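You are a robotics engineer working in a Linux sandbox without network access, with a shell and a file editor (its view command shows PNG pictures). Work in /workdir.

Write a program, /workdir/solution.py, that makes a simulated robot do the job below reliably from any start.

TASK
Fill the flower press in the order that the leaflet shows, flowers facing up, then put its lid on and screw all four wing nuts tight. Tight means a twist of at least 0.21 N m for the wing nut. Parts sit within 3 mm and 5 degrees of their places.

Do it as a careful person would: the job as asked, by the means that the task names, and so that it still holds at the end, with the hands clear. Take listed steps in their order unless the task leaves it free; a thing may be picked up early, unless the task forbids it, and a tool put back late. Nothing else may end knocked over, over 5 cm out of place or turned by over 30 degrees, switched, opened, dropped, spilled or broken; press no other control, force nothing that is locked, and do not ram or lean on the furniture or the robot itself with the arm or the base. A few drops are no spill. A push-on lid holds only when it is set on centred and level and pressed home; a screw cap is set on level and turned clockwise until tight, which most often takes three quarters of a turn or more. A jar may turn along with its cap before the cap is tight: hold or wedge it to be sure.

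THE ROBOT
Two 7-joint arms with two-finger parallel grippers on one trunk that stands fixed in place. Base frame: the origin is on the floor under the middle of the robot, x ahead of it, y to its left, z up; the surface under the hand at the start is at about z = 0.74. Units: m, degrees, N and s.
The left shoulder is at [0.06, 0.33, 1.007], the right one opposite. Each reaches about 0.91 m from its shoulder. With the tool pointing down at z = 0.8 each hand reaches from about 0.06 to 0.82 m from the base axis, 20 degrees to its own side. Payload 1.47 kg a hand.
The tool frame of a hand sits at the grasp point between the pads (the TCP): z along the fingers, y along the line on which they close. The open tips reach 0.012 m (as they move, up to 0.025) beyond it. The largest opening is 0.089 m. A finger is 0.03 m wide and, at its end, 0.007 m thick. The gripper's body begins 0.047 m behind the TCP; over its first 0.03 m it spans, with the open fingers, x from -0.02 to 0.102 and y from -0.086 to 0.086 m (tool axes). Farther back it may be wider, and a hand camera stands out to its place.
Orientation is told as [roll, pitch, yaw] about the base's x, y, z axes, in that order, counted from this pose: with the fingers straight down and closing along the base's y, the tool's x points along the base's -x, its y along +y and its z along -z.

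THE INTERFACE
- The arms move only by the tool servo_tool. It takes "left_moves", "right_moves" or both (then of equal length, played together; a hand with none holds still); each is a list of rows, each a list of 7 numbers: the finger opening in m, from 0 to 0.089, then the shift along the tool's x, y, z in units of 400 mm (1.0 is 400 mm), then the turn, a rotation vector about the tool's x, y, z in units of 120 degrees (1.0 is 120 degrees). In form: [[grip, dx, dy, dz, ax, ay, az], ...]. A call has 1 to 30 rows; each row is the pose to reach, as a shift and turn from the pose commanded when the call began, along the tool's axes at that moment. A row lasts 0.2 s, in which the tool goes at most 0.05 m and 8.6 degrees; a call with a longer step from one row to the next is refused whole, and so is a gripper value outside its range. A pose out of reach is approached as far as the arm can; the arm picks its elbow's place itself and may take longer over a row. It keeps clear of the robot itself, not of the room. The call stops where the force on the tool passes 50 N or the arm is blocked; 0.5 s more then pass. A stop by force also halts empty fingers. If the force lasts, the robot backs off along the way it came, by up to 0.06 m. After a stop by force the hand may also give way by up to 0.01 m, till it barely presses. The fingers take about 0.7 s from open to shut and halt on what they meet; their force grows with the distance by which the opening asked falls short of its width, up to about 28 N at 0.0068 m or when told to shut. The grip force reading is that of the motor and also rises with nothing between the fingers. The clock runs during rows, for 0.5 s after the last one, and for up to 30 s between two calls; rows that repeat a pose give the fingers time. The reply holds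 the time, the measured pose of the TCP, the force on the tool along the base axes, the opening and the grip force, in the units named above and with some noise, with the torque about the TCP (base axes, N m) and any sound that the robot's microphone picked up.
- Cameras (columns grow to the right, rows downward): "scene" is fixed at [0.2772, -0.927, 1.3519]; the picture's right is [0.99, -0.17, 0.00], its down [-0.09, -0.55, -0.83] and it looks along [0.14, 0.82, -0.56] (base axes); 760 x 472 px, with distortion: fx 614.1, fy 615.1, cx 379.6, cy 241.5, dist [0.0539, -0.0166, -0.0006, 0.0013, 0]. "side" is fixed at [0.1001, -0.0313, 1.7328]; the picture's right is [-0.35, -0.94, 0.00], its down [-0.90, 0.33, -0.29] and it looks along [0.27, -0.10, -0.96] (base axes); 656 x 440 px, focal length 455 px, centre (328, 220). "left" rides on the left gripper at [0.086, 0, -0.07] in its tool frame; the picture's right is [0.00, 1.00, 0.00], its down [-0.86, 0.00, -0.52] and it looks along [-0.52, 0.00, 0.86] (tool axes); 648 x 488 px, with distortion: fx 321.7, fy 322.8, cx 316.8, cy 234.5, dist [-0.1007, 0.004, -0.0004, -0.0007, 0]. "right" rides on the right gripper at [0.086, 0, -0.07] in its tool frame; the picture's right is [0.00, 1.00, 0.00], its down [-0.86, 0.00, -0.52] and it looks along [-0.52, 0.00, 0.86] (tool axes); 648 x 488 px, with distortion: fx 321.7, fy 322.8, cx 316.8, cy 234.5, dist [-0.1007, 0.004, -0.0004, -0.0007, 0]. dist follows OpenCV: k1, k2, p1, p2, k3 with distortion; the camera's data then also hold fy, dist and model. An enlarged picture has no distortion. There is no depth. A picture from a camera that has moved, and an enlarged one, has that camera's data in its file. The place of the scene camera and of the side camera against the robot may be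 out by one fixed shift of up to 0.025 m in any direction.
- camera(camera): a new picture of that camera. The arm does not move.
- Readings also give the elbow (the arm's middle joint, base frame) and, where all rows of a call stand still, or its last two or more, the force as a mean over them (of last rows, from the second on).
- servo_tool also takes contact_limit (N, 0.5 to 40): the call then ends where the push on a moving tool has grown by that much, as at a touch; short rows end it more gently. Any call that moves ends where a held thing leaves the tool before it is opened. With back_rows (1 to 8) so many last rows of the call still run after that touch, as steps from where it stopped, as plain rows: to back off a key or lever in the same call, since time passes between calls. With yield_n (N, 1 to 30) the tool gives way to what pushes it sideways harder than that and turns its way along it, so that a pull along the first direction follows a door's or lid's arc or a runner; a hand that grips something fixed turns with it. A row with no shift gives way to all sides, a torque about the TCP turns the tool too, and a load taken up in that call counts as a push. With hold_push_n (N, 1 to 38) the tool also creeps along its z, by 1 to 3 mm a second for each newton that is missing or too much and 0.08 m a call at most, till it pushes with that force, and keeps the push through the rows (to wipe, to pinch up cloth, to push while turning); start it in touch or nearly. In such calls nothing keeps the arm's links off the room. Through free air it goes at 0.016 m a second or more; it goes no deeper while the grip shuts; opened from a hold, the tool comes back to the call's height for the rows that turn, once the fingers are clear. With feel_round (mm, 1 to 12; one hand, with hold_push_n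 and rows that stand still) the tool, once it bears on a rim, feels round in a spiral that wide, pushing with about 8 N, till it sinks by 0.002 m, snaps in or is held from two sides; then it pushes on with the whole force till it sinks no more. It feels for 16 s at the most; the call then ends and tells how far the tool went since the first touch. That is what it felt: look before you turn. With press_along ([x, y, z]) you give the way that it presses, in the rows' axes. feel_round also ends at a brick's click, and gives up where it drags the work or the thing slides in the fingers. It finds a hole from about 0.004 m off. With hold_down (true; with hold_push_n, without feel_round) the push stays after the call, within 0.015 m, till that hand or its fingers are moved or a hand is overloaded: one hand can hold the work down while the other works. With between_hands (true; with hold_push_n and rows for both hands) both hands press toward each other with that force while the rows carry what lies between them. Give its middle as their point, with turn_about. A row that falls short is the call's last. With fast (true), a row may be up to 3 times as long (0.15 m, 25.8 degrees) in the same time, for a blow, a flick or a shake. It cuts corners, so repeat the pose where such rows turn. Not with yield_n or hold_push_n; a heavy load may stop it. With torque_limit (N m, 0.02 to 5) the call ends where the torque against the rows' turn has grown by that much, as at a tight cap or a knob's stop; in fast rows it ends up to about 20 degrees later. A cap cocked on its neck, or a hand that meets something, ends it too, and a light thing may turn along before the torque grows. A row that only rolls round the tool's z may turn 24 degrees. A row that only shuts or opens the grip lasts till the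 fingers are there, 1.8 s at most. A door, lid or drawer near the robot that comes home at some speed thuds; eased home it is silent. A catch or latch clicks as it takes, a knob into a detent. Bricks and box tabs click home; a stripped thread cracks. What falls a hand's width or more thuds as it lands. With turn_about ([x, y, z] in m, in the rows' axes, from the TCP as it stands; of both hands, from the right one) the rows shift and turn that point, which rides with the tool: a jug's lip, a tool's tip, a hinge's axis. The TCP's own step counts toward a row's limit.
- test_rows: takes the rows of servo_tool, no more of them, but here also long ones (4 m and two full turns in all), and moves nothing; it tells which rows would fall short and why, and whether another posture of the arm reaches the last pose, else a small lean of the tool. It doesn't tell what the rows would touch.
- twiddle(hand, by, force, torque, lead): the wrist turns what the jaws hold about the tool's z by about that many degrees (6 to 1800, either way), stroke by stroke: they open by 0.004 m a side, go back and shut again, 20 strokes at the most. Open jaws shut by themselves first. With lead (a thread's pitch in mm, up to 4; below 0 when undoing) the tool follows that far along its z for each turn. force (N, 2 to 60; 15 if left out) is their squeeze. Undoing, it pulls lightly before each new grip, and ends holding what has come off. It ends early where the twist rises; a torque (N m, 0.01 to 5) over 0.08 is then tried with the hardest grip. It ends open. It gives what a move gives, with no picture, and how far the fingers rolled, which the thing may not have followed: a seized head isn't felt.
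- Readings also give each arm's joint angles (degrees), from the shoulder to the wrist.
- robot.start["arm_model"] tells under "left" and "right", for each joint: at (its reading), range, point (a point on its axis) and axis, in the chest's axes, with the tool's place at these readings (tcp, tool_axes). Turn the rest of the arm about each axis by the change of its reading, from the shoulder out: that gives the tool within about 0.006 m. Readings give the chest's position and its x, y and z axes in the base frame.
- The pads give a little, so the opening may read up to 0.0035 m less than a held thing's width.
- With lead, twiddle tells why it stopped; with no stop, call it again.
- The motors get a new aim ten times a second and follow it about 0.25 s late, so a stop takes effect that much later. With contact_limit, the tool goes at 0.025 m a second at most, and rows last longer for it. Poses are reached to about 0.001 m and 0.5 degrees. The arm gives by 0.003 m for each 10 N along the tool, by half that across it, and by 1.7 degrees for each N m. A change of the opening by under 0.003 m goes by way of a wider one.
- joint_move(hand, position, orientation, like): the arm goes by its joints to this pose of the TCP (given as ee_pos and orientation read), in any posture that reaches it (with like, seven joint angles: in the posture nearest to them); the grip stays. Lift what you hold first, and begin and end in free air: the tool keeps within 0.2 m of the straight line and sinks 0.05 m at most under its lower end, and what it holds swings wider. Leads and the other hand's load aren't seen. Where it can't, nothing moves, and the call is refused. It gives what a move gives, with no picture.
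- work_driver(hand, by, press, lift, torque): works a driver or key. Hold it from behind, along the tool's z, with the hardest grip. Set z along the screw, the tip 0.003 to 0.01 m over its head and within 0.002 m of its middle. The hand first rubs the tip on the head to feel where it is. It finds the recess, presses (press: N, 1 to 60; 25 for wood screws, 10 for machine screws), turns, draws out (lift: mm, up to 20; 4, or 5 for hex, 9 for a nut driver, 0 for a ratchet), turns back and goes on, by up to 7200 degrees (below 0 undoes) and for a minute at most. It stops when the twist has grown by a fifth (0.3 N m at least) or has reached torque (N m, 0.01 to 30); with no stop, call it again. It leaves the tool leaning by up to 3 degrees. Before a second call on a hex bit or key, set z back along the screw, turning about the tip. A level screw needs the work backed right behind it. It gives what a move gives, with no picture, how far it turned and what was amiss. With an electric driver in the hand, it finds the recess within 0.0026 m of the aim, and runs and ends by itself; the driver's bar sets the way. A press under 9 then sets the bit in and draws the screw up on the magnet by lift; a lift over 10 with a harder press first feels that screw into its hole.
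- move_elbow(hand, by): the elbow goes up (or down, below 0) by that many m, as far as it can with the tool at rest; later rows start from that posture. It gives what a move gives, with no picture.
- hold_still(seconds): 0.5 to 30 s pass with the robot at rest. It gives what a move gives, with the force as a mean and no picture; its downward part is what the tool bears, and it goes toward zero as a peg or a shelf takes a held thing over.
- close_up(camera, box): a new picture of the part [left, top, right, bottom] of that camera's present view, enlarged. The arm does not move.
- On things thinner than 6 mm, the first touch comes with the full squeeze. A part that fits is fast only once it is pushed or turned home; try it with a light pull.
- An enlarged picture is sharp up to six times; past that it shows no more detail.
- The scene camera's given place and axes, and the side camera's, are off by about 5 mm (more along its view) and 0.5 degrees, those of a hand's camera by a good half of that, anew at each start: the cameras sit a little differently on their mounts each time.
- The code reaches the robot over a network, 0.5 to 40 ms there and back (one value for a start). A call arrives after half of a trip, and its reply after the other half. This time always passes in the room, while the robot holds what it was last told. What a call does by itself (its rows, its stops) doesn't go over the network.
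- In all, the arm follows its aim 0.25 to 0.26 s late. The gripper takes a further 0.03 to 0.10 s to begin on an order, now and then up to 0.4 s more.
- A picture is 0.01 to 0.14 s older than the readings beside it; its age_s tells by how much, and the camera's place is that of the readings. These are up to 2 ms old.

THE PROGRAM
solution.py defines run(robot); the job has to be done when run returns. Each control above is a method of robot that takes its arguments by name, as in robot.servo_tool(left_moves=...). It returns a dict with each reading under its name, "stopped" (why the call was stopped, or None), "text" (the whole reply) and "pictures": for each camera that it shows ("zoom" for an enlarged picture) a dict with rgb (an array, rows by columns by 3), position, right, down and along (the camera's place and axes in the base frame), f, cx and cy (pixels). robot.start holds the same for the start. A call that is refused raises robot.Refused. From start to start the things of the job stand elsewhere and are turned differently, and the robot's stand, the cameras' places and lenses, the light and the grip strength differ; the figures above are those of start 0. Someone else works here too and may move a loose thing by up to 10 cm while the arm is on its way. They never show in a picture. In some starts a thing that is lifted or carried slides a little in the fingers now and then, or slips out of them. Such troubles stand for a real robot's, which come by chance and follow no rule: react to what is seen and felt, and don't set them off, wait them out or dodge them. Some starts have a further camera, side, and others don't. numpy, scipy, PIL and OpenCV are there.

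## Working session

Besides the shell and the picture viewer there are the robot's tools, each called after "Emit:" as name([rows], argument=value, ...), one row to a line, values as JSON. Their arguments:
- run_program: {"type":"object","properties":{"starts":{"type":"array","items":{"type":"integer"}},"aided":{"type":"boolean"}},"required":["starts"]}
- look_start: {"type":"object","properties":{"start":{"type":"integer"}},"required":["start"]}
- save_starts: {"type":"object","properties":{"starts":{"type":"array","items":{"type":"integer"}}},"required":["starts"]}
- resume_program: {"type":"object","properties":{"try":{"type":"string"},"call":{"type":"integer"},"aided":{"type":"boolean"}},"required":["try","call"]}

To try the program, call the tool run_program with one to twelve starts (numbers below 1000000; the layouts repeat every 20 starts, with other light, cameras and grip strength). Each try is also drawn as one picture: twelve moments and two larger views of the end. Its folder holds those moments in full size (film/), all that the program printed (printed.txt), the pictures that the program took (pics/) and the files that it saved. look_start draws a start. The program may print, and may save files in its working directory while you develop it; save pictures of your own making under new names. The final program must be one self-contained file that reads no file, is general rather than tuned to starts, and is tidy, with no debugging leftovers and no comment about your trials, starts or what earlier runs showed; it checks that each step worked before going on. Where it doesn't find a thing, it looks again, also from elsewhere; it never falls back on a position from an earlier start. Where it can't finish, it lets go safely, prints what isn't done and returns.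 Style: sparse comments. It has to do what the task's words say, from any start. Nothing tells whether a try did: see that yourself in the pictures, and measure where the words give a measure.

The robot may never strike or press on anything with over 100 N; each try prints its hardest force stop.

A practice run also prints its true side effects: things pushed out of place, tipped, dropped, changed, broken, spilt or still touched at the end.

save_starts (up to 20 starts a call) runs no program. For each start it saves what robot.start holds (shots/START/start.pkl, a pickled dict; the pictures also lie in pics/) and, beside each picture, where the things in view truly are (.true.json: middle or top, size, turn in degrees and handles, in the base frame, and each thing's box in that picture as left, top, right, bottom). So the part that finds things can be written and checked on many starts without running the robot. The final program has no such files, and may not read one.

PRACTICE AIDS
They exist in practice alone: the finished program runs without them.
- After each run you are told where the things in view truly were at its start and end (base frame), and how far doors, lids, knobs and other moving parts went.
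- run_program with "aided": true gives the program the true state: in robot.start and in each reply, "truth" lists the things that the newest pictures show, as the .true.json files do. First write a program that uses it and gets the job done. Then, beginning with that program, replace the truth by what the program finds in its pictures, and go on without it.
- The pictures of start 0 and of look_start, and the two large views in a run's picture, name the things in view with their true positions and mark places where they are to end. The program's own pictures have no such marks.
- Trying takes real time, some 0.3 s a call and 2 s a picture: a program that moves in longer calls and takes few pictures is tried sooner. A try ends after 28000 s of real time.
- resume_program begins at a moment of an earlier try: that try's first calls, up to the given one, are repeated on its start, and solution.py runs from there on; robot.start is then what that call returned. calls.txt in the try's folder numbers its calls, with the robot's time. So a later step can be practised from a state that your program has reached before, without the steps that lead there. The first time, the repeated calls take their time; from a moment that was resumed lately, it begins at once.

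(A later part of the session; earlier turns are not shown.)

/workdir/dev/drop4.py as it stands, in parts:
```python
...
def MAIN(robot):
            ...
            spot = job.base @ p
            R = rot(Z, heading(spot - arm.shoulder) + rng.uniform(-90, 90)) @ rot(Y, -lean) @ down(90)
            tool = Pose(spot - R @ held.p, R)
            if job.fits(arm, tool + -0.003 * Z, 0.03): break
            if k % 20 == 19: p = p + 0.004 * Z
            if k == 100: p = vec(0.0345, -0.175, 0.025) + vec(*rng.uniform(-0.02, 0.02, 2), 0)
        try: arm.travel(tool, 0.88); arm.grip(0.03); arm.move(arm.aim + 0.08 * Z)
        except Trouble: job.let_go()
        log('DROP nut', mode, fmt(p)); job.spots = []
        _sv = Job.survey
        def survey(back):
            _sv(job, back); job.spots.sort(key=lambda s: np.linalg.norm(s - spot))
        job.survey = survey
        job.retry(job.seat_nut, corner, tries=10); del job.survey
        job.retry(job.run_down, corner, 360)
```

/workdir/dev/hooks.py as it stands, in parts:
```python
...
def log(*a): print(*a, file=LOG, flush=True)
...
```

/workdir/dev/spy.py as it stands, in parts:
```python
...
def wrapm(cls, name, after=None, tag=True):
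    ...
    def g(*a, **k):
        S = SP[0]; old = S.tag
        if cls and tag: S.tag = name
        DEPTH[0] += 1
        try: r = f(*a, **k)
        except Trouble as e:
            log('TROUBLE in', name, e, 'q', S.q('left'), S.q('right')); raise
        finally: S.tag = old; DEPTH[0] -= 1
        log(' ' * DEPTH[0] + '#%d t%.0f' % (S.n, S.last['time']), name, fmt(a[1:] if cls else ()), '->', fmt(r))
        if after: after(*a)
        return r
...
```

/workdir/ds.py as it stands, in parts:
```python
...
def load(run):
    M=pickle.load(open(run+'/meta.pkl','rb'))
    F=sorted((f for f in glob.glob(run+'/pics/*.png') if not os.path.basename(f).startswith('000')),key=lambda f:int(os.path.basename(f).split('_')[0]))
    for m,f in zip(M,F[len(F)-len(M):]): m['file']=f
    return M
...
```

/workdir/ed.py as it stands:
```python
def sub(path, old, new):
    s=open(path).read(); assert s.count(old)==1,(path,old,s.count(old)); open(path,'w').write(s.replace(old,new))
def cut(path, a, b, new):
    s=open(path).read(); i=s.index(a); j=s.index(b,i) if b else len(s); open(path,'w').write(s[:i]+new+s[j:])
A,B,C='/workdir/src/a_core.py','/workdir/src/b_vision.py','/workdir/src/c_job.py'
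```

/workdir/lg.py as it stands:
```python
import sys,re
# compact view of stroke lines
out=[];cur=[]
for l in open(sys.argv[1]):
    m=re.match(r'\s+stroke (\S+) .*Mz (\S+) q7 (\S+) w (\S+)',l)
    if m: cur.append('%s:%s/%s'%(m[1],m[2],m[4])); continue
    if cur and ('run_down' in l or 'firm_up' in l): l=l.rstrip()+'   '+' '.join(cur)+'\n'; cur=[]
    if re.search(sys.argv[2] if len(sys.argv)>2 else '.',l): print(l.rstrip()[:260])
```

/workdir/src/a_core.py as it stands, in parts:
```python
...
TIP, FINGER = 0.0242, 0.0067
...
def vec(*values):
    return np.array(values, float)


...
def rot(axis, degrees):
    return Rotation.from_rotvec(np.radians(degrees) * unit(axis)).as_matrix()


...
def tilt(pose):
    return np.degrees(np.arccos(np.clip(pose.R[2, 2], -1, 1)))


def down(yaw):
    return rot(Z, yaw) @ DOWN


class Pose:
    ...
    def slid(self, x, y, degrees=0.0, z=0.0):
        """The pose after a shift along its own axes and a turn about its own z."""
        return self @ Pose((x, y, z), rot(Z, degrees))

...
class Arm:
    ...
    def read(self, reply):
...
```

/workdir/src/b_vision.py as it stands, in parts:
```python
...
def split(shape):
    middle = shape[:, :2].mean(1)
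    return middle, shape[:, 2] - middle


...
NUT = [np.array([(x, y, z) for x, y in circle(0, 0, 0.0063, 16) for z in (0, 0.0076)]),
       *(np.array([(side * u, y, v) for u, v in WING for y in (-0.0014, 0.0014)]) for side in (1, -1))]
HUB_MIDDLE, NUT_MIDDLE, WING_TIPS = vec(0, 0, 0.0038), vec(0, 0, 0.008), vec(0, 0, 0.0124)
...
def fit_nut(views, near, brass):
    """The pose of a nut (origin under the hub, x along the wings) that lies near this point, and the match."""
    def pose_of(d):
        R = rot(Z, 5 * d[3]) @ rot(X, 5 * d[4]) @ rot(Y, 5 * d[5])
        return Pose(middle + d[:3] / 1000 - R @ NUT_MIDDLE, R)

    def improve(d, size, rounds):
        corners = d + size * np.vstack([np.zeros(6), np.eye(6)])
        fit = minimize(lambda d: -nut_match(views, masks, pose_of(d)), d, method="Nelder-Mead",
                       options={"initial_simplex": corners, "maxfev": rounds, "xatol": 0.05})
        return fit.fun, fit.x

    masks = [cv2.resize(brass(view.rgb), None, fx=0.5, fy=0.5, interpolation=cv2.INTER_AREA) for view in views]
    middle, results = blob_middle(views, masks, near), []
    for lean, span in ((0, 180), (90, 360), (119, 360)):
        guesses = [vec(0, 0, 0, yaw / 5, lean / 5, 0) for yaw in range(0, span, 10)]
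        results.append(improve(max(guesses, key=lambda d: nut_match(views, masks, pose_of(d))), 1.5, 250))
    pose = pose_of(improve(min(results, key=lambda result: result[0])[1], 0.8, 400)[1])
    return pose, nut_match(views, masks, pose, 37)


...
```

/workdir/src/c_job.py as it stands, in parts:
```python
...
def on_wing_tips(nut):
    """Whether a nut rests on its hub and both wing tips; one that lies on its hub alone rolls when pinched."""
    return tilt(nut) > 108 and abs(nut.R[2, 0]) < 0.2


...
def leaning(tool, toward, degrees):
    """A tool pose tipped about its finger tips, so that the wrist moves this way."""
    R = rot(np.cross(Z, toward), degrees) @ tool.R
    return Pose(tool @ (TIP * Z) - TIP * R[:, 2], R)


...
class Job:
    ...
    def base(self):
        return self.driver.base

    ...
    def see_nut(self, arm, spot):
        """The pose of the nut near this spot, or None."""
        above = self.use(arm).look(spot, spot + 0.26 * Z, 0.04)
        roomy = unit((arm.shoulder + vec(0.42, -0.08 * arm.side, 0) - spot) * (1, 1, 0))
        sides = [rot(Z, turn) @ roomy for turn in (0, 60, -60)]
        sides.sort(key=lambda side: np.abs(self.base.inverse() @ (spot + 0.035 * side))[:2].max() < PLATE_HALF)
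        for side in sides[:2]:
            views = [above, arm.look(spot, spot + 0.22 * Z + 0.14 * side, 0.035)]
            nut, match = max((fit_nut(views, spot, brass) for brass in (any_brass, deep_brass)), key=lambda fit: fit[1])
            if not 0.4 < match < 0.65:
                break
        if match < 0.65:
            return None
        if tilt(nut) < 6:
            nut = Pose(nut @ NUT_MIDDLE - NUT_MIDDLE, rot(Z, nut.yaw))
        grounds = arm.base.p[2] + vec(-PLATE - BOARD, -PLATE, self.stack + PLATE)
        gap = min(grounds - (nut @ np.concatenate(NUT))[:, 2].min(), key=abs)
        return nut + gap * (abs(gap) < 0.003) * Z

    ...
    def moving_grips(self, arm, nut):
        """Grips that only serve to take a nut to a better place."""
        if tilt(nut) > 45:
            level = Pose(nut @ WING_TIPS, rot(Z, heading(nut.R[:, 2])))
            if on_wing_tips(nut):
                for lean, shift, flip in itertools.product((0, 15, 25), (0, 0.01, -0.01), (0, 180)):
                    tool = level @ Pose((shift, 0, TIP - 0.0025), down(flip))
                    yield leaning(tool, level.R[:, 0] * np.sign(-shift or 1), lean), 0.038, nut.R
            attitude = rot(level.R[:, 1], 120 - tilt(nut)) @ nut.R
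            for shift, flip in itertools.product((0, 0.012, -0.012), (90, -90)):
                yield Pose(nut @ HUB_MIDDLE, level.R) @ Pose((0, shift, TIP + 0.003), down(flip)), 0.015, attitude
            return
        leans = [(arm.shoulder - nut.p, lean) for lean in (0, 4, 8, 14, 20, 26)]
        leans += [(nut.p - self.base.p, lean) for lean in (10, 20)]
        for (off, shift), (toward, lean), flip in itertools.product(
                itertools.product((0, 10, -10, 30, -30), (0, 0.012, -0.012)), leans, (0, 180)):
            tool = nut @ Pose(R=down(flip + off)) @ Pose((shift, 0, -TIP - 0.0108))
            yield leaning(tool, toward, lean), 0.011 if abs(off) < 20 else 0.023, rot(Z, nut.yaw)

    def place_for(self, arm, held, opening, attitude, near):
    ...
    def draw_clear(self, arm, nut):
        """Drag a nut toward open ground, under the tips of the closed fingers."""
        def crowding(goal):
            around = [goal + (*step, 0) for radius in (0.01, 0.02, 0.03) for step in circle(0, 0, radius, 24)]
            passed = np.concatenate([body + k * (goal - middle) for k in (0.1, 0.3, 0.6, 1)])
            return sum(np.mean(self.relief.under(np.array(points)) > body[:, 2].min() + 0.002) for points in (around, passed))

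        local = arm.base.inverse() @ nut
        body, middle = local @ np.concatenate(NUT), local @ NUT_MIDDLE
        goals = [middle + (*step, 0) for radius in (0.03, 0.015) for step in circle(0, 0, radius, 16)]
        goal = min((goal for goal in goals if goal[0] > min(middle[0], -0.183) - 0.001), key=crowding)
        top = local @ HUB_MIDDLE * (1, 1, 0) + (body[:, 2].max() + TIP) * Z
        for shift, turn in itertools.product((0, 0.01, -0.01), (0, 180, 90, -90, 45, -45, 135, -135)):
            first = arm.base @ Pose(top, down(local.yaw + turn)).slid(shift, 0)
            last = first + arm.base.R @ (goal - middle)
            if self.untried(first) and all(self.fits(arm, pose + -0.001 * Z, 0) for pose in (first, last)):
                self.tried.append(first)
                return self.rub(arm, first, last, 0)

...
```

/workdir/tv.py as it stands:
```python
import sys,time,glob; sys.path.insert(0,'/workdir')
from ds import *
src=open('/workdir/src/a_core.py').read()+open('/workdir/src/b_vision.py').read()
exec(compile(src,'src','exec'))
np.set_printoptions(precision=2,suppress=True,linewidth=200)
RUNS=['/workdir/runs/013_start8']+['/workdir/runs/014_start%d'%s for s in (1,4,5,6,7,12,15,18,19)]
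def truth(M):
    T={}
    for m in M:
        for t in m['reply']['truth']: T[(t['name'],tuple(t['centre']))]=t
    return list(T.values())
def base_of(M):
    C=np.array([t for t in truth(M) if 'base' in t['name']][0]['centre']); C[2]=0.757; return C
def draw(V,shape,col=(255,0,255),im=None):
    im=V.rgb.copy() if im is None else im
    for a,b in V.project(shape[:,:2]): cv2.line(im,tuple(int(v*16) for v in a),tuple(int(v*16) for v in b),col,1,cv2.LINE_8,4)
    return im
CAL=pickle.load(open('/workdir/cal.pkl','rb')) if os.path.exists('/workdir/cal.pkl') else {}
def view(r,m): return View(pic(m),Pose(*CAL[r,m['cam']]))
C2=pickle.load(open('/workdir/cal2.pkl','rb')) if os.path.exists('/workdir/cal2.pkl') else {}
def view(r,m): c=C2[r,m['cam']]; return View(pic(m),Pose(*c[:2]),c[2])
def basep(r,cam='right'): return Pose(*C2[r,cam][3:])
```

```bash
cd /workdir; cat mock.py | head -90; cat mockall.sh; cat dev/fake.py | head -80; cat dev/opts.py
```

```text
import pickle,sys,json,glob,numpy as np,os,runpy
from scipy.spatial.transform import Rotation as Rot
D=np.diag([-1.,1,-1])
class Refused(Exception): pass
class Mock:
    Refused=Refused
    def __init__(s,k):
        s.start=pickle.load(open(f'/workdir/shots/{k}/start.pkl','rb')); s.t=0
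        th={}
        for f in glob.glob(f'/workdir/shots/{k}/pics/*.true.json'):
            for t in json.load(open(f))['things']: th[(t['name'],tuple(t['centre']))]=t
        s.start['truth']=list(th.values()); s.st={}
        for n in ('left','right'): s.st[n]=[np.array(s.start[n+'_ee_pos']),D.copy(),0.089,s.start[n+'_joint angles'][-1]]
    def reply(s,pics=None):
        r=dict(s.start); r['time']=s.t; r['pictures']=pics or {}; r['text']=''
        for n,(p,R,w,q7) in s.st.items():
            r[n+'_ee_pos']=p; r[n+'_orientation']=Rot.from_matrix(R@D).as_euler('xyz',degrees=True); r[n+'_width']=max(w,0.0028); r[n+'_joint angles']=[0]*6+[q7]
        return r
    def servo_tool(s,**kw):
        for n in s.st:
            rows=kw.get(n+'_moves')
            if rows:
                assert 1<=len(rows)<=30; p0,R0,_,q7=s.st[n]; p,R=p0,R0; sg=1 if n=='left' else -1
                az=lambda p,R: np.degrees(np.arctan2(*(p-0.247*R[:,2]-[0.06,0.33*sg,0])[1::-1]))
                for r in rows:
                    assert 0<=r[0]<=0.089
                    p1=p0+R0@np.array(r[1:4])*0.4; R1=R0@Rot.from_rotvec(np.radians(r[4:])*120).as_matrix()
                    rv=np.degrees(Rot.from_matrix(R.T@R1).as_rotvec())
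                    assert np.linalg.norm(p1-p)<0.0501 and (np.linalg.norm(rv)<8.6 or (np.linalg.norm(rv[:2])<0.01 and abs(rv[2])<24)),(p1-p,rv)
                    q7-=sg*(rv[2]+az(p1,R1)-az(p,R)); p,R=p1,R1; s.t+=0.2
                s.st[n]=[p,R,r[0],q7]
        s.t+=0.5; r=s.reply()
        if kw.get('contact_limit')==3 : r['stopped']='touch'
        r['right_moment']=[0,0,0.4]
        return r
    def camera(s,camera):
        p=dict(s.start['pictures'][camera]); P,R=s.st[camera][:2]; p['position']=P+R@[.086,0,-.07]; p['right'],p['down'],p['along']=R[:,1],R@[-.856,0,-.517],R@[-.517,0,.856]
        return dict(stopped=None,text='',truth=s.start['truth'],pictures={camera:p})
    def close_up(s,camera,box):
        assert 0<=box[0]<box[2]<=648 and 0<=box[1]<box[3]<=488,box
        return dict(stopped=None,text='',truth=s.start['truth'],pictures={'zoom':s.start['pictures'][camera]})
    def joint_move(s,hand,position,orientation,like):
        s.st[hand][:2]=np.array(position),Rot.from_euler('xyz',orientation,degrees=True).as_matrix()@D; s.st[hand][3]=like[-1]; s.t+=3; return s.reply()
    def hold_still(s,seconds): s.t+=seconds; return s.reply()
if __name__=='__main__':
    os.makedirs('/tmp/mock',exist_ok=True); os.chdir('/tmp/mock')
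    for k in sys.argv[1:]:
        G={}; exec(compile(open('/workdir/solution.py').read(),'/workdir/solution.py','exec'),G); M=Mock(int(k)); G['M']=M
        exec(open('/workdir/dev/fake.py').read(),G); G['run'](M)
for k in ${@:-$(seq 0 19)}; do python3 mock.py $k > /tmp/o.txt 2>&1; echo "== $k $(cat /tmp/o.txt | tail -2 | cut -c1-200) puts $(grep -c ' put_nut (' /tmp/mock/log.txt) trouble $(grep -c TROUBLE /tmp/mock/log.txt) $(tail -1 /tmp/mock/log.txt)"; cp /tmp/mock/log.txt /tmp/mock/log$k.txt; done
TT=M.start['truth']; _C=vec(*things(TT,'base')[0]['centre']); _C[2]=0.757
find_base=lambda v,*a: (1,Pose(_C))
print_of=lambda v,s: np.zeros(3)
calibrate=lambda v,b,d: (Pose(),Pose(_C))
read_leaflet=lambda v,b: ('pansy','fern','marigold')
_GONE=[]
find_sheets=lambda v,a,s: [(t['name'].split()[0].replace('corrugated','card'),Pose(t['centre'],STANDING.R)) for t in TT if t['tilt']>80 and 'nut' not in t['name'] and abs(t['centre'][1]-a.p[1])<.2 and all(np.linalg.norm(t['centre']-g)>.02 for g in _GONE)]
_pl=Job.pluck_sheet
def _pluck(s,arm,sheet): _GONE.append(sheet.p); return _pl(s,arm,sheet)
Job.pluck_sheet=_pluck
locate=lambda v,g,*a: (g,1.0)
_kind=[None]; kind_of=lambda v,s:_kind[0] or 'wood'
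refine=lambda v,p,*a:(p,1.0)
_l=things(TT,'lid')[0]; _rg=np.random.default_rng(int(_C[0]*1000)); _LO=[0]
def hunt(v,shape,edge,area,spread,count,guess=None):
    if shape is RIM: return [(1.0,Pose((*_l['centre'][:2],.757),rot(Z,_l['yaw']+90)))]
    if guess: return [(1.0,guess)]
    a=_rg.uniform(0,360); t=_rg.choice([0,12,12]); y=.27 if edge is card_edge else -.2
    return [(1.0,Pose(_C+(.05,y,-.007+t*.001),rot(rot(Z,a)@X,t)@rot(Z,_rg.uniform(0,90))))]
clutter_round=lambda *a: np.zeros((0,3))
_ps=Job.add_sheet
def _place(s,kind,*a): _kind[0]=kind; _ps(s,kind,*a); _kind[0]=None
Job.add_sheet=_place
along_bar=lambda v,p:p
_lio=Job.lid_is_on; _lc=[0]
def _lid_on(s): _lio(s); _lc[0]+=1; return _lc[0]>1
Job.lid_is_on=_lid_on
def _nut(t):
    R=rot(Z,t['yaw'])
    if t['tilt']>45: R=min((R@rot(Z,f)@rot(X,t['tilt']) for f in (0,180)),key=lambda R:R[0,2])
    return Pose(vec(*t['centre'])-R@NUT_MIDDLE,R)
_N=[_nut(t) for t in things(TT,'nut')]
def _disc(p,r): g=np.mgrid[-r:r+1,-r:r+1].reshape(2,-1).T; g=g[np.hypot(*g.T)<=r]; return p+np.c_[g,0*g[:,0]]/1000
def _box(p,a,b): g=np.mgrid[-a:a+1:2,-b:b+1:2].reshape(2,-1).T; return p+np.c_[g,0*g[:,0]]/1000
_H=[_box(_C+(x,y,0),10,25) for x,y in [(-.12,.325),(-.045,.325),(.03,.325),(.0345,-.175),(-.0405,-.315),(-.1155,-.19)]]+[_box(_C,76,76)]
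_flip=[0]
def brass_spots(v,plane,*a): return [(0.9,n@NUT_MIDDLE) for n in _N]
def warm_points(*a): return np.concatenate([_disc(n@NUT_MIDDLE,12) for n in _N]+_H)
colour_balance=lambda *a:1.0
follow_slide=lambda v,t,h,s:(h,1.0)
scan=lambda v,p,*a:[(1,p)]
def fit_nut(v,spot,b): n=min(_N,key=lambda n:np.linalg.norm(n.p-spot)); _L[0]=n; return n,0.9
_L=[0]
_pn=Job.put_nut
def _put(s,arm,held,place,o):
    _N.remove(_L[0]); _N.append(Pose(place.p*(1,1,0)+(0,0,.748),rot(Z,place.yaw)) if tilt(place)<45 else Pose(place.p*(1,1,0)+(0,0,.7573),rot(Z,heading(place.R[:,2])+90)@rot(X,119))); return _pn(s,arm,held,place,o)
Job.put_nut=_put
Arm.check_grip=lambda *a:None
_sn=Job.start_nut
_ON=[]
nut_on_bolt=lambda v,b,c: 33.0 if any(np.linalg.norm((b@vec(c[0]*.053,c[1]*.053,.031))-p)<.01 for p in _ON) else None
def _start(s,*a): _sn(s,*a); _N.remove(_L[0]); _ON.append(a[1]); return True
Job.start_nut=_start
# clearance of the carry
_cs=Job.carry_sheet
def _carry(s,arm,held):
    rec=[]; pl=Arm.play
    def play(a,steps,**k): rec.extend(steps); return pl(a,steps,**k)
    Arm.play=play
    try: r=_cs(s,arm,held)
    finally: Arm.play=pl
    if not rec: return r
    rest=[vec(*t['centre']) for t in TT if t['tilt']>80 and 'nut' not in t['name'] and all(np.linalg.norm(t['centre']-h)>.02 for h in _GONE)]
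    def dist(P): return min([np.linalg.norm(np.maximum(np.abs(P-c)-(0.0015,.06,.06),0),axis=1).min() for c in rest]+[1])
    hp=hand_points(0.003)
    log('   CARRY hand-sheet %.0f sheet-sheet %.0f hand z %.0f sheet z %s stretch %.3f'%(1000*min(dist(p@hp) for p,_ in rec),1000*min(dist(p@held@SHEET[:,0]) for p,_ in rec),1000*min((p@hp)[:,2].min()-.748 for p,_ in rec),[int(1000*((p@held@SHEET[:,0])[:,2].min()-.748)) for p,_ in rec[::3]],max(arm.stretch(p) for p,_ in rec)))
    return r
Job.carry_sheet=_carry
QUIET = ('other', 'do', 'nearest', 'use', 'find_plates', 'scoops', 'layable', 'clears', 'untried', 'map_out', 'meeting', 'fits', 'free_spots', 'driver_grips', 'moving_grips', 'place_for', 'retry', 'tilted_place', 'bolt', 'nut_grip', 'hover', 'stroke', 'lower_edge', 'lid_plan', 'visit', 'leave', 'upright', 'base', 'sheet_grip')
LOUD = ('calibrate', 'fit_nut', 'follow_slide')
MAIN = None
PEEK = ('start_nut', 'put_nut')
```

```bash
cd /workdir; for d in runs/032_start*; do echo == $d; python3 lg.py $d/log.txt 'DROP|PINCH|TROUBLE|END' | grep -v 'r = _pk0' | sed 's/ q \[.*//; s/TROUBLE in /!/; s/   PINCH /P:/; s/ open / o/; s/ lean / l/; s/tilt /t/; s/ roll / r/; s/DROP nut/\nD/' | awk '{ if ($0 ~ /^!/) {m=$0; sub(/^![a-z_]* /,"",m); if (m==last) next; last=m} else last=""; printf "%s; ", $0 }' | cut -c1-1500; echo; done
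```

```text
== runs/032_start101
P:t0 r0 o0.011 l4 w 2.9; P:t0 r0 o0.011 l0 w 3.0; ; D board [-0.0915 -0.105   0.012 ]; P:t122 r-1 o0.038 l0 w 29.8; P:t122 r-2 o0.038 l55 w 30.0; P:t0 r0 o0.011 l0 w 3.2; P:t0 r0 o0.011 l0 w 2.8; ; D lid [-0.0193 -0.0152  0.052 ]; P:t0 r0 o0.023 l20 w 3.0; P:t0 r0 o0.011 l0 w 3.0; P:t0 r0 o0.011 l14 w 2.9; P:t0 r0 o0.011 l0 w 2.9; ; D holder [-0.1114  0.3348  0.025 ]; P:t122 r-0 o0.038 l0 w 29.7; P:t122 r1 o0.038 l55 w 30.0; P:t0 r0 o0.011 l0 w 2.9; P:t0 r0 o0.011 l0 w 2.6; P:t0 r0 o0.011 l0 w 2.6; ; D lid [-0.0193  0.0148  0.052 ]; P:t0 r0 o0.011 l26 w 2.6; P:t0 r0 o0.011 l0 w 2.8; END t1432 real 2099 calls 690; 

== runs/032_start107
P:t0 r0 o0.011 l0 w 2.8; ; D board [-0.0712  0.15    0.012 ]; P:t0 r0 o0.011 l0 w 2.9; P:t0 r0 o0.011 l0 w 2.8; ; D lid [-0.032  -0.0133  0.052 ]; P:t119 r-1 o0.015 l0 w 7.9; P:t122 r0 o0.038 l55 w 30.0; P:t0 r0 o0.011 l0 w 2.5; !start_nut the right arm did not get through: stopped in row 13 (right hand): the held thing left the tool; the commanded pose is now the measured one; P:t0 r0 o0.011 l20 w 2.9; P:t0 r0 o0.011 l0 w 3.0; P:t0 r0 o0.011 l0 w 2.6; ; D holder [-0.1371  0.3363  0.025 ]; P:t122 r2 o0.038 l0 w 30.1; !put_nut the right arm did not get through: stopped in row 18 (right hand): the held thing left the tool; the commanded pose is now the measured one; P:t96 r4 o0.015 l0 w 7.8; P:t121 r2 o0.038 l55 w 30.2; P:t0 r0 o0.011 l0 w 2.8; P:t88 r0 o0.015 l0 w 8.1; P:t120 r-1 o0.038 l55 w 29.8; P:t0 r0 o0.011 l0 w 2.8; ; D lid [-0.0157 -0.021   0.052 ]; !pick_nut the right hand does not hold what it should; !take_nut no further nut could be taken; END t1768 real 2567 calls 848; 

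== runs/032_start108
P:t122 r1 o0.038 l0 w 30.0; P:t120 r-1 o0.038 l55 w 30.1; P:t0 r0 o0.011 l0 w 2.9; ; D board [-0.0304  0.15    0.012 ]; P:t0 r0 o0.011 l0 w 2.8; P:t0 r0 o0.011 l0 w 2.9; ; D lid [ 0.0351 -0.0275  0.052 ]; P:t0 r0 o0.011 l0 w 2.6; P:t0 r0 o0.011 l0 w 3.0; ; D holder [ 0.041  -0.1602  0.025 ]; P:t0 r0 o0.011 l0 w 2.9; P:t0 r0 o0.011 l0 w 2.8; ; D lid [-0.0266 -0.0167  0.052 ]; P:t0 r0 o0.011 l0 w 3.0; END t1260 real 1803 calls 592; 

== runs/032_start109
P:t122 r2 o0.038 l0 w 30.1; P:t120 r-1 o0.038 l55 w 30.2; P:t0 r0 o0.011 l0 w 2.6; ; D board [-0.0436 -0.105   0.012 ]; P:t0 r0 o0.011 l0 w 2.7; P:t0 r0 o0.011 l0 w 2.6; ; D lid [0.025 0.015 0.056]; P:t0 r0 o0.011 l20 w 2.8; P:t0 r0 o0.011 l0 w 2.9; P:t0 r0 o0.011 l0 w 2.5; ; D holder [-0.0619 -0.321   0.025 ]; P:t122 r-1 o0.038 l0 w 29.8; P:t121 r2 o0.038 l55 w 29.8; P:t0 r0 o0.011 l0 w 2.9; P:t0 r0 o0.011 l0 w 3.1; ; D lid [ 0.0209 -0.0197  0.056 ]; P:t93 r-0 o0.015 l0 w 8.3; P:t121 r-2 o0.038 l55 w 30.1; P:t0 r0 o0.011 l0 w 2.9; END t1323 real 1930 calls 629; 

== runs/032_start112
P:t0 r0 o0.011 l0 w 2.9; P:t0 r0 o0.011 l0 w 2.7; ; D board [-0.0454  0.15    0.012 ]; P:t120 r-2 o0.038 l0 w 30.0; P:t120 r-1 o0.038 l0 w 30.2; P:t120 r-0 o0.038 l55 w 29.7; P:t0 r0 o0.011 l0 w 2.7; P:t0 r0 o0.011 l4 w 3.1; P:t0 r0 o0.011 l0 w 3.0; ; D lid [ 0.0217 -0.0194  0.052 ]; P:t0 r0 o0.011 l0 w 2.8; P:t0 r0 o0.011 l0 w 2.7; P:t0 r0 o0.011 l0 w 2.7; ; D holder [-0.1032 -0.1828  0.025 ]; P:t122 r-3 o0.038 l0 w 30.1; !put_nut the right arm did not get through: stopped in row 4 (right hand): the held thing left the tool; the commanded pose is now the measured one; P:t121 r-2 o0.038 l55 w 29.9; P:t0 r0 o0.011 l0 w 2.7; P:t0 r0 o0.011 l0 w 2.9; ; D lid [0.0171 0.0214 0.052 ]; !nut_plan a nut lies where no hand can take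 it; P:t92 r18 o0.015 l0 w 8.1; P:t93 r11 o0.015 l0 w 8.0; P:t122 r1 o0.038 l55 w 30.1; P:t0 r0 o0.011 l0 w 2.6; END t1702 real 2604 calls 842; 

== runs/032_start113
!lower_lid the right arm did not get through: stopped in row 2 (right hand): the held thing left the tool; the commanded pose is now the measured one; P:t0 r0 o0.011 l0 w 2.8; ; D board [-0.103  0.15   0.012]; P:t0 r0 o0.011 l0 w 2.8; P:t0 r0 o0.011 l0 w 2.8; ; D lid [0.0187 0.0158 0.052 ]; P:t0 r0 o0.011 l10 w 2.8; P:t0 r0 o0.011 l0 w 2.5; P:t0 r0 o0.011 l4 w 2.9; P:t0 r0 o0.011 l0 w 2.8; ; D holder [0.0216 0.3186 0.025 ]; P:t121 r-2 o0.038 l0 w 30.0; P:t122 r2 o0.038 l55 w 30.2; P:t0 r0 o0.011 l0 w 2.7; P:t0 r0 o0.011 l0 w 2.9; ; D lid [ 0.0306 -0.0157  0.052 ]; P:t0 r0 o0.011 l0 w 3.0; END t1178 real 1792 calls 557; 

== runs/032_start115
P:t0 r0 o0.011 l0 w 2.8; ; D board [-0.0776  0.15    0.012 ]; P:t121 r-3 o0.038 l0 w 30.1; P:t122 r1 o0.038 l0 w 30.0; P:t122 r2 o0.038 l55 w 30.2; P:t0 r0 o0.011 l0 w 2.8; P:t0 r0 o0.011 l0 w 2.9; P:t0 r0 o0.011 l0 w 2.7; ; D lid [-0.0253 -0.0284  0.052 ]; P:t0 r0 o0.011 l20 w 2.7; P:t0 r0 o0.011 l0 w 2.8; P:t0 r0 o0.011 l0 w 2.8; ; D holder [-0.0536 -0.306   0.025 ]; !pick_nut the right arm did not get through: stopped in row 2 (right hand): the force on the tool changed by as much as was asked; the commanded pose now lies on the row's line, as far along as the tool got; P:t122 r-2 o0.038 l0 w 29.8; P:t120 r-3 o0.038 l55 w 30.0; P:t0 r0 o0.011 l0 w 2.8; P:t0 r0 o0.011 l0 w 2.8; ; D lid [0.0344 0.0069 0.052 ]; P:t0 r0 o0.011 l0 w 2.7; END t1394 real 2055 calls 662; 

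== runs/032_start116
!read_order the leaflet could not be read; END t98 real 174 calls 40; 

== runs/032_start117
P:t0 r0 o0.011 l0 w 2.8; ; D board [-0.0952 -0.105   0.012 ]; P:t0 r0 o0.011 l0 w 2.8; P:t0 r0 o0.011 l0 w 2.9; ; D lid [0.0273 0.0125 0.052 ]; P:t0 r0 o0.011 l0 w 2.8; P:t0 r0 o0.011 l0 w 2.9; ; D holder [-0.1275 -0.1955  0.025 ]; P:t91 r-21 o0.015 l0 w 8.5; P:t94 r-1 o0.015 l0 w 8.1; P:t120 r-2 o0.038 l55 w 30.1; P:t0 r0 o0.011 l0 w 2.7; P:t0 r0 o0.011 l0 w 2.8; P:t0 r0 o0.011 l0 w 2.9; ; D lid [-0.0198 -0.014   0.052 ]; P:t0 r0 o0.011 l20 w 2.9; P:t0 r0 o0.011 l0 w 2.8; END t1226 real 1865 calls 580; 

== runs/032_start118
P:t0 r0 o0.011 l0 w 2.6; ; D board [-0.0973  0.15    0.012 ]; P:t0 r0 o0.011 l0 w 2.9; !start_nut the right arm did not get through: stopped in row 16 (right hand): the held thing left the tool; the commanded pose is now the measured one; P:t0 r0 o0.011 l0 w 2.6; P:t0 r0 o0.011 l0 w 2.7; ; D lid [0.02   0.0253 0.052 ]; !pick_nut the right hand does not hold what it should; P:t120 r1 o0.038 l0 w 30.1; P:t122 r1 o0.038 l55 w 30.0; P:t0 r0 o0.011 l0 w 2.8; P:t0 r0 o0.011 l0 w 2.9; ; D holder [-0.1296 -0.1701  0.025 ]; P:t0 r0 o0.011 l20 w 2.9; P:t0 r0 o0.011 l0 w 2.8; P:t0 r0 o0.011 l0 w 2.6; ; D lid [-0.0341 -0.008   0.052 ]; P:t0 r0 o0.011 l0 w 2.9; !start_nut the right arm did not get through: stopped in row 14 (right hand): the held thing left the tool; the commanded pose is now the measured one; !pick_nut the right hand does not hold what it should; !nut_plan a nut lies where no hand can take it; P:t0 r0 o0.011 l0 w 2.7; END t1416 real 2045 calls 690; 

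== runs/032_start119
P:t0 r0 o0.011 l0 w 2.8; ; D board [-0.0337  0.15    0.012 ]; P:t0 r0 o0.011 l0 w 2.9; P:t0 r0 o0.011 l0 w 2.7; ; D lid [-0.0339 -0.0231  0.056 ]; !nut_plan a nut lies where no hand can take it; P:t0 r0 o0.011 l0 w 2.8; P:t0 r0 o0.011 l0 w 2.5; ; D holder [-0.0341  0.3394  0.025 ]; P:t95 r1 o0.015 l0 w 8.0; P:t122 r2 o0.038 l55 w 29.7; P:t0 r0 o0.011 l0 w 2.9; P:t0 r0 o0.011 l0 w 3.1; ; D lid [-0.0376  0.0026  0.052 ]; P:t0 r0 o0.011 l0 w 2.7; END t1376 real 2021 calls 640; 

== runs/032_start187
!take_lid the right hand does not hold what it should; P:t0 r0 o0.011 l0 w 2.9; ; D board [-0.0821  0.15    0.012 ]; P:t0 r0 o0.011 l0 w 3.0; P:t0 r0 o0.011 l0 w 2.8; ; D lid [ 0.0199 -0.0099  0.052 ]; !pick_nut the right hand does not hold what it should; P:t0 r0 o0.011 l0 w 3.0; P:t96 r4 o0.015 l0 w 8.0; P:t121 r2 o0.038 l55 w 30.1; P:t0 r0 o0.011 l0 w 2.9; ; D holder [-0.1268  0.3175  0.025 ]; !pick_nut the right hand does not hold what it should; P:t0 r0 o0.011 l0 w 2.5; !nut_plan a nut lies where no hand can take it; !pick_nut a nut does not come away; !nut_plan a nut lies where no hand can take it; !pick_nut a nut does not come away; END t1575 real 2289 calls 785; 
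```

```bash
cd /workdir; for s in 107 118 187; do echo == $s; grep -B7 -A9 'TROUBLE in pick_nut the right hand does' runs/032_start$s/log.txt | grep -v 'fly\|survey\|spots\|overhead\|let_go\|TROUBLE in take\|TROUBLE in seat\|see_bolts' | cut -c1-230; done
```

```text
== 107
   #652 t1357 fit_nut () -> (P(448.7,-55.7,790.8|100.3,-79.9,-41.8) 0.7514)
   #652 t1357 fit_nut () -> (P(449.1,-55.9,789.9|101.5,-79.0,-43.7) 0.7956)
  #652 t1357 see_nut (right [ 0.4452 -0.0569  0.7885]) -> P(449.1,-55.9,791.9|101.5,-79.0,-43.7)
   TRUTH nut 442,-57,786 y-76 t120 | nut 533,19,793 y-70 t0 | nut 427,-87,793 y88 t0 | nut 533,-87,793 y91 t0
  #652 t1357 nut_plan (P(449.1,-55.9,791.9|101.5,-79.0,-43.7) right) -> (right P(443.1,-45.0,817.1|111.2,141.6,0.0) 0.015 P(490.1,85.1,758.3|52.7,-129.6,-75.1))
     settle 2 [ 0.1  0.2 -0.3] [ 18  15  19 126  -8  40 -61] F [ 0.4 -0.3 -0.3]
TROUBLE in pick_nut the right hand does not hold what it should q [-25 -18  -2 119  -1  79 -57] [ 18  15  19 125  -8  40 -61]
   TRUTH [0.48, -0.034, 0.768] -90.0 card 0,0,11 y-90 t0 | pans -1,0,4 y-90 t0 | card 0,-2,6 y-90 t0 | fern 0,1,9 y-89 t0 | card 0,-2,1 y-89 t0 | mari 0,0,13 y-90 t0 | lid 1,0,27 y-90 t0 | nut -40,-23,29 y-77 t120 | nut 53,53,36 y
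   #677 t1400 fit_nut () -> (P(446.8,-55.5,791.0|99.0,-80.6,-41.5) 0.7737)
   #677 t1400 fit_nut () -> (P(447.2,-55.8,790.2|100.7,-79.3,-43.9) 0.7983)
  #677 t1400 see_nut (right [ 0.4412 -0.0553  0.7885]) -> P(447.2,-55.8,791.7|100.7,-79.3,-43.9)
   TRUTH nut 440,-57,786 y-77 t120 | nut 533,19,793 y-70 t0 | nut 427,-87,793 y88 t0 | nut 533,-87,793 y91 t0
  #677 t1400 nut_plan (P(447.2,-55.8,791.7|100.7,-79.3,-43.9) right) -> (right P(441.3,-44.9,816.9|141.3,-111.5,0.0) 0.015 P(450.9,-155.0,758.2|119.3,14.1,8.1))
     settle 4 [-0.7  0.1  0.1] [ 18  15  19 126  -8  40 119] F [-0.1  0.7 -0.4]
TROUBLE in pick_nut the right hand does not hold what it should q [-26 -18  -1 119   0  79 -58] [ 18  14  19 126  -7  41 119]
   TRUTH [0.48, -0.034, 0.768] -90.0 card 0,1,11 y-90 t0 | pans -1,0,4 y-90 t0 | card 1,-2,6 y-90 t0 | fern 1,1,9 y-89 t0 | card 1,-2,1 y-89 t0 | mari 1,1,13 y-90 t0 | lid 1,0,27 y-90 t0 | nut -50,-24,32 y-77 t180 | nut 53,53,36 y
== 118
   #376 t777 fit_nut () -> (P(609.8,-147.5,790.8|95.8,89.5,45.1) 0.7042)
   #376 t777 fit_nut () -> (P(609.0,-148.0,789.8|93.9,87.2,50.8) 0.923)
  #376 t777 see_nut (right [ 0.612  -0.1471  0.7883]) -> P(609.0,-148.0,791.2|93.9,87.2,50.8)
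   TRUTH nut 394,-307,748 y57 t0 | nut 617,-149,786 y86 t119 | nut 446,-466,756 y155 t0 | nut 525,-238,793 y-97 t0
  #376 t777 nut_plan (P(609.0,-148.0,791.2|93.9,87.2,50.8) right) -> (right P(612.2,-148.2,816.5|123.5,-131.0,-0.0) 0.015 P(607.1,-63.5,758.1|48.8,-131.4,-75.4))
     settle 1 [-0.5 -0.5  0.6] [ 19  31  -1 100   1  49 111] F [ 0.  -0.6  0.2]
TROUBLE in pick_nut the right hand does not hold what it should q [-25 -18  -2 119  -1  79 -57] [ 19  31  -1 100   0  49 111]
   TRUTH [0.578, -0.185, 0.768] -90.0 card -1,0,11 y-92 t0 | pans 0,2,4 y-91 t0 | card -1,-1,6 y-92 t0 | fern -2,1,9 y-92 t0 | card -1,-1,1 y-91 t0 | mari -1,1,13 y-92 t0 | lid -1,0,27 y-90 t0 | nut 37,36,29 y89 t119 | nut -53,-53
--
   #612 t1254 fit_nut () -> (P(540.1,-177.4,785.6|67.1,-7.4,157.0) 0.6182)
   #612 t1254 fit_nut () -> (P(540.3,-178.5,784.8|62.5,13.5,151.5) 0.876)
  #612 t1254 see_nut (right [ 0.5424 -0.1771  0.7883]) -> P(540.3,-178.5,785.8|62.5,13.5,151.5)
   TRUTH nut 631,-237,793 y74 t0 | nut 631,-131,793 y-94 t0 | nut 546,-179,790 y154 t46 | nut 525,-237,793 y-97 t0
  #612 t1254 nut_plan (P(540.3,-178.5,785.8|62.5,13.5,151.5) right) -> (right P(543.0,-178.3,815.6|131.3,-123.1,0.0) 0.015 P(546.6,-63.2,768.3|-22.2,-121.9,-36.8))
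     settle 1 [-0.1 -0.2 -0.3] [ -9  21  27 119 -14  43 114] F [-0.3 -0.1 -1.2]
TROUBLE in pick_nut the right hand does not hold what it should q [-26 -18  -2 119  -1  79 -57] [ -9  21  27 119 -14  43 114]
   TRUTH [0.579, -0.184, 0.768] -90.0 card 0,0,11 y-92 t0 | pans 0,1,4 y-91 t0 | card 0,-2,6 y-92 t0 | fern -1,0,9 y-92 t0 | card 0,-2,1 y-91 t0 | mari -1,0,13 y-92 t0 | lid 1,0,27 y-90 t0 | nut 53,-53,36 y74 t0 | nut 53,53,36 y-9
== 187
   #364 t764 fit_nut () -> (P(509.1,-54.5,791.4|97.0,87.2,43.3) 0.681)
   #364 t764 fit_nut () -> (P(508.6,-54.8,790.1|95.7,85.0,47.2) 0.9392)
  #364 t764 see_nut (right [ 0.5118 -0.0541  0.7885]) -> P(508.6,-54.8,791.6|95.7,85.0,47.2)
   TRUTH nut 572,-67,756 y-80 t0 | nut 516,-56,786 y83 t119 | nut 427,-88,793 y89 t0 | nut 306,215,746 y96 t90
  #364 t764 nut_plan (P(508.6,-54.8,791.6|95.7,85.0,47.2) right) -> (right P(511.8,-55.2,816.8|118.6,-135.4,-0.0) 0.015 P(549.8,-154.0,758.3|118.0,24.3,13.1))
     settle 2 [ 0.1 -0.   0.2] [ 22  23  10 114  -5  44 132] F [ 0.2 -0.2 -0.8]
  #369 t780 stopped in row 1 (right hand): the held thing left the tool; 
TROUBLE in pick_nut the right hand does not hold what it should q [-25 -18  -3 119  -1  79 -57] [ 22  22  10 114  -5  44 133]
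   TRUTH [0.48, -0.035, 0.768] -90.0 card 0,0,11 y-89 t0 | pans 0,1,4 y-89 t0 | card 0,0,6 y-89 t0 | fern 0,0,9 y-89 t0 | card 1,-1,1 y-90 t0 | mari -1,0,13 y-89 t0 | lid 1,-1,27 y90 t0 | nut 54,-23,29 y82 t119 | nut -53,-53,36 y8
   #392 t819 fit_nut () -> (P(541.5,-57.6,790.2|84.5,-98.8,-53.8) 0.7015)
   #392 t819 fit_nut () -> (P(538.9,-55.5,785.0|22.6,-31.5,60.1) 0.6982)
  #392 t819 see_nut (right [ 0.5322 -0.0634  0.7885]) -> P(541.5,-57.6,791.8|84.5,-98.8,-53.8)
   TRUTH nut 572,-67,756 y-80 t0 | nut 534,-58,786 y82 t119 | nut 427,-88,793 y89 t0 | nut 306,215,746 y96 t90
  #392 t819 nut_plan (P(541.5,-57.6,791.8|84.5,-98.8,-53.8) right) -> (right P(538.2,-57.2,817.0|134.2,120.0,0.0) 0.015 P(469.6,-154.1,758.6|115.7,37.7,24.7))
     settle 4 [-0.2 -0.5  0.6] [  7  28  25 109 -16  47 -44] F [-0.1  0.9  0.6]
TROUBLE in pick_nut the right hand does not hold what it should q [-27 -18  -1 119   0  79 -58] [  7  28  25 108 -16  47 -44]
   TRUTH [0.48, -0.035, 0.768] -90.0 card 0,0,11 y-89 t0 | pans 0,1,4 y-89 t0 | card 0,0,6 y-89 t0 | fern 0,0,9 y-89 t0 | card 1,-1,1 y-90 t0 | mari -1,0,13 y-89 t0 | lid -1,0,27 y90 t0 | nut 52,-23,29 y85 t119 | nut -53,-53,36 y8
--
   #539 t1102 fit_nut () -> (P(538.8,-57.5,790.4|86.8,-96.5,-52.4) 0.7043)
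   #539 t1102 fit_nut () -> (P(538.9,-57.8,790.0|87.5,-96.5,-54.7) 0.7509)
  #539 t1102 see_nut (right [ 0.5331 -0.0563  0.7885]) -> P(538.9,-57.8,791.4|87.5,-96.5,-54.7)
   TRUTH nut 532,18,793 y-88 t0 | nut 532,-58,786 y85 t119 | nut 426,-88,793 y89 t0 | nut 354,278,768 y-122 t0
  #539 t1102 nut_plan (P(538.9,-57.8,791.4|87.5,-96.5,-54.7) right) -> (right P(535.6,-57.5,816.7|133.3,120.9,0.0) 0.015 P(469.2,-154.5,758.2|114.4,41.0,23.7))
     settle 2 [-0.1 -0.2 -0. ] [  6  28  26 109 -16  47 -43] F [-0.6  0.2 -0.6]
  #544 t1115 stopped in row 1 (right hand): the held thing left the tool; 
TROUBLE in pick_nut the right hand does not hold what it should q [-25 -18  -3 119  -1  79 -57] [  6  28  26 108 -16  48 -44]
   TRUTH [0.479, -0.035, 0.768] -90.0 card 2,0,11 y-88 t0 | pans 1,1,4 y-89 t0 | card 1,0,6 y-89 t0 | fern 1,0,9 y-89 t0 | card 2,-1,1 y-90 t0 | mari 1,0,13 y-88 t0 | lid 0,0,27 y90 t0 | nut 53,53,36 y-88 t0 | nut 44,-21,32 y85 t1
   #566 t1148 fit_nut () -> (P(523.2,-52.1,798.4|105.4,-102.8,28.0) 0.4936)
   #566 t1148 fit_nut () -> (P(522.9,-55.0,796.7|-120.9,132.6,0.3) 0.6761)
  #566 t1148 see_nut (right [ 0.5227 -0.0555  0.7885]) -> P(522.9,-55.0,798.6|-120.9,132.6,0.3)
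   TRUTH nut 532,18,793 y-88 t0 | nut 523,-56,789 y85 t180 | nut 426,-88,793 y89 t0 | nut 354,279,768 y-122 t0
  #566 t1148 nut_plan (P(522.9,-55.0,798.6|-120.9,132.6,0.3) right) -> (right P(527.7,-46.1,807.9|92.4,-154.5,-0.0) 0.038 P(549.2,-154.4,765.6|76.3,162.6,-0.7))
     settle 1 [-0.3 -0.1  0.5] [ 24  26   8 110  -5  44 153] F [ 0.6  0.4 -0.6]
TROUBLE in pick_nut the right hand does not hold what it should q [-27 -18  -1 119   0  80 -58] [ 24  27   8 110  -5  44 153]
   TRUTH [0.479, -0.035, 0.768] -90.0 card 1,0,11 y-88 t0 | pans 1,1,4 y-89 t0 | card 0,1,6 y-89 t0 | fern 0,1,9 y-89 t0 | card 1,-1,1 y-90 t0 | mari 0,1,13 y-88 t0 | lid -1,1,27 y90 t0 | nut 52,53,36 y-88 t0 | nut 41,-20,32 y81 t
```

```bash
cd /workdir; cat > e2.py <<'EOF'
from ed import *
sub(B,"for lean, span in ((0, 180), (90, 360), (119, 360)):","for lean, span in (0, 180), (90, 360), (119, 360), (180, 180):")
sub(C,'''        """Grips that only serve to take a nut to a better place."""
        if tilt(nut) > 45:
''','''        """Grips that only serve to take a nut to a better place."""
        if tilt(nut) > 160:
            for shift, turn in itertools.product((0, 0.011, -0.011), (0, 180, 25, -25, 155, -155)):
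                yield nut @ Pose(R=rot(Z, turn)).slid(shift, 0, z=0.004 - TIP), 0.02, rot(nut.R[:, 0], 35) @ nut.R
        elif tilt(nut) > 45:
''')
sub(C,'''            for shift, flip in itertools.product((0, 0.012, -0.012), (90, -90)):
                yield Pose(nut @ HUB_MIDDLE, level.R) @ Pose((0, shift, TIP + 0.003), down(flip)), 0.015, attitude
            return
        leans = [(arm.shoulder - nut.p, lean) for lean in (0, 4, 8, 14, 20, 26)]
        leans += [(nut.p - self.base.p, lean) for lean in (10, 20)]
        for (off, shift), (toward, lean), flip in itertools.product(
                itertools.product((0, 10, -10, 30, -30), (0, 0.012, -0.012)), leans, (0, 180)):
            tool = nut @ Pose(R=down(flip + off)) @ Pose((shift, 0, -TIP - 0.0108))
            yield leaning(tool, toward, lean), 0.011 if abs(off) < 20 else 0.023, rot(Z, nut.yaw)
''','''            foot = Pose((*(nut @ HUB_MIDDLE)[:2], lowest(nut)), level.R)
            for shift, flip in itertools.product((0, 0.011, -0.011), (90, -90)):
                yield foot @ Pose((0.0005, shift, TIP + 0.0087), down(flip)), 0.016, attitude
        else:
            leans = [(arm.shoulder - nut.p, lean) for lean in (0, 4, 8, 14, 20, 26)]
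            leans += [(nut.p - self.base.p, lean) for lean in (10, 20)]
            for off, shift, lean, flip in itertools.product((0, 10, -10, 30, -30), (0, 0.012, -0.012), leans, (0, 180)):
                tool = nut @ Pose(R=down(flip + off)) @ Pose((shift, 0, -TIP - 0.0108))
                yield leaning(tool, *lean), 0.011 if abs(off) < 20 else 0.023, rot(Z, nut.yaw)
''')
sub(C,'''    return tilt(nut) > 108 and abs(nut.R[2, 0]) < 0.2
''','''    return 108 < tilt(nut) < 140 and abs(nut.R[2, 0]) < 0.2


def lowest(nut):
    return (nut @ np.concatenate(NUT))[:, 2].min()
''')
sub(C,"gap = min(grounds - (nut @ np.concatenate(NUT))[:, 2].min(), key=abs)","gap = min(grounds - lowest(nut), key=abs)")
sub(C,"itertools.product((0, 0.01, -0.01), (0, 180, 90, -90, 45, -45, 135, -135))","itertools.product((0, 0.01, -0.01, 0.014, -0.014), (0, 180, 90, -90, 45, -45, 135, -135))")
EOF
python3 e2.py; cat > tx5.py <<'EOF'
from tv import *
import re,multiprocessing as mp
def one(r):
    M=load(r); L=open(r+'/log.txt').read().split('\n'); out=[]
    byn={m['n']:m for m in M}; S=[m for m in M if m['tag']=='see_nut']
    prev=0
    for i,l in enumerate(L):
        g=re.search(r'#(\d+) t\d+ see_nut \((\w+) \[(.*?)\]\) -> (.*)',l)
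        if not g: continue
        n=int(g[1]); ms=[m for m in S if prev<m['n']<=n]; prev=n
        spot=vec(*map(float,g[3].split())); T=re.findall(r'nut (-?\d+),(-?\d+),(\d+) y(-?\d+) t(\d+)',L[i+1]); T=np.array(T,float)
        if not len(T) or len(ms)<2: continue
        t=T[np.linalg.norm(T[:,:2]-spot[:2]*1000,axis=1).argmin()]
        if np.linalg.norm(t[:2]-spot[:2]*1000)>20: continue
        on=t[2]>775
        if not on and n%3: continue
        V=[view(r,ms[0]),view(r,ms[-1])]
        p,k=max((fit_nut(V,spot,b) for b in (any_brass,deep_brass)),key=lambda f:f[1])
        e=np.linalg.norm((p@vec(0,0,.0085))*1000-t[:3])
        out.append((r[-3:],n,int(t[4]),int(tilt(p)),round(e,1),round(k,2),on,len(ms)))
    return out
with mp.Pool(2) as P: R=sum(P.map(one,sorted(glob.glob('/workdir/runs/032_*'))),[])
print(len(R))
for x in R:
    if abs(x[2]-x[3])>10 or x[4]>3 or x[5]<0.72 or x[2]>150: print(x)
EOF
time python3 tx5.py
```

```text
102
('101', 402, 0, 1, np.float64(1.2), np.float32(0.65), np.True_, 2)
('101', 643, 0, 1, np.float64(0.9), np.float32(0.66), np.True_, 2)
('107', 711, 180, 178, np.float64(1.4), np.float32(0.71), np.True_, 3)
('107', 733, 180, 179, np.float64(1.5), np.float32(0.71), np.True_, 3)
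('107', 753, 180, 178, np.float64(1.9), np.float32(0.7), np.True_, 3)
('107', 773, 180, 178, np.float64(1.3), np.float32(0.7), np.True_, 3)
('107', 793, 180, 179, np.float64(1.8), np.float32(0.7), np.True_, 3)
('107', 811, 180, 178, np.float64(1.5), np.float32(0.7), np.True_, 3)
('107', 829, 180, 178, np.float64(1.5), np.float32(0.7), np.True_, 3)
('107', 848, 180, 178, np.float64(1.4), np.float32(0.7), np.True_, 3)
('112', 267, 0, 2, np.float64(1.8), np.float32(0.7), np.False_, 2)
('117', 252, 0, 2, np.float64(1.9), np.float32(0.71), np.False_, 2)
('117', 538, 0, 0, np.float64(1.6), np.float32(0.71), np.True_, 2)
('119', 454, 0, 1, np.float64(0.9), np.float32(0.71), np.True_, 2)
('187', 392, 119, 121, np.float64(1.3), np.float32(0.7), np.True_, 2)
('187', 566, 180, 179, np.float64(1.3), np.float32(0.68), np.True_, 2)
('187', 663, 90, 96, np.float64(3.2), np.float32(0.73), np.True_, 2)
real	7m4.802s
user	10m57.034s
sys	0m1.124s
```

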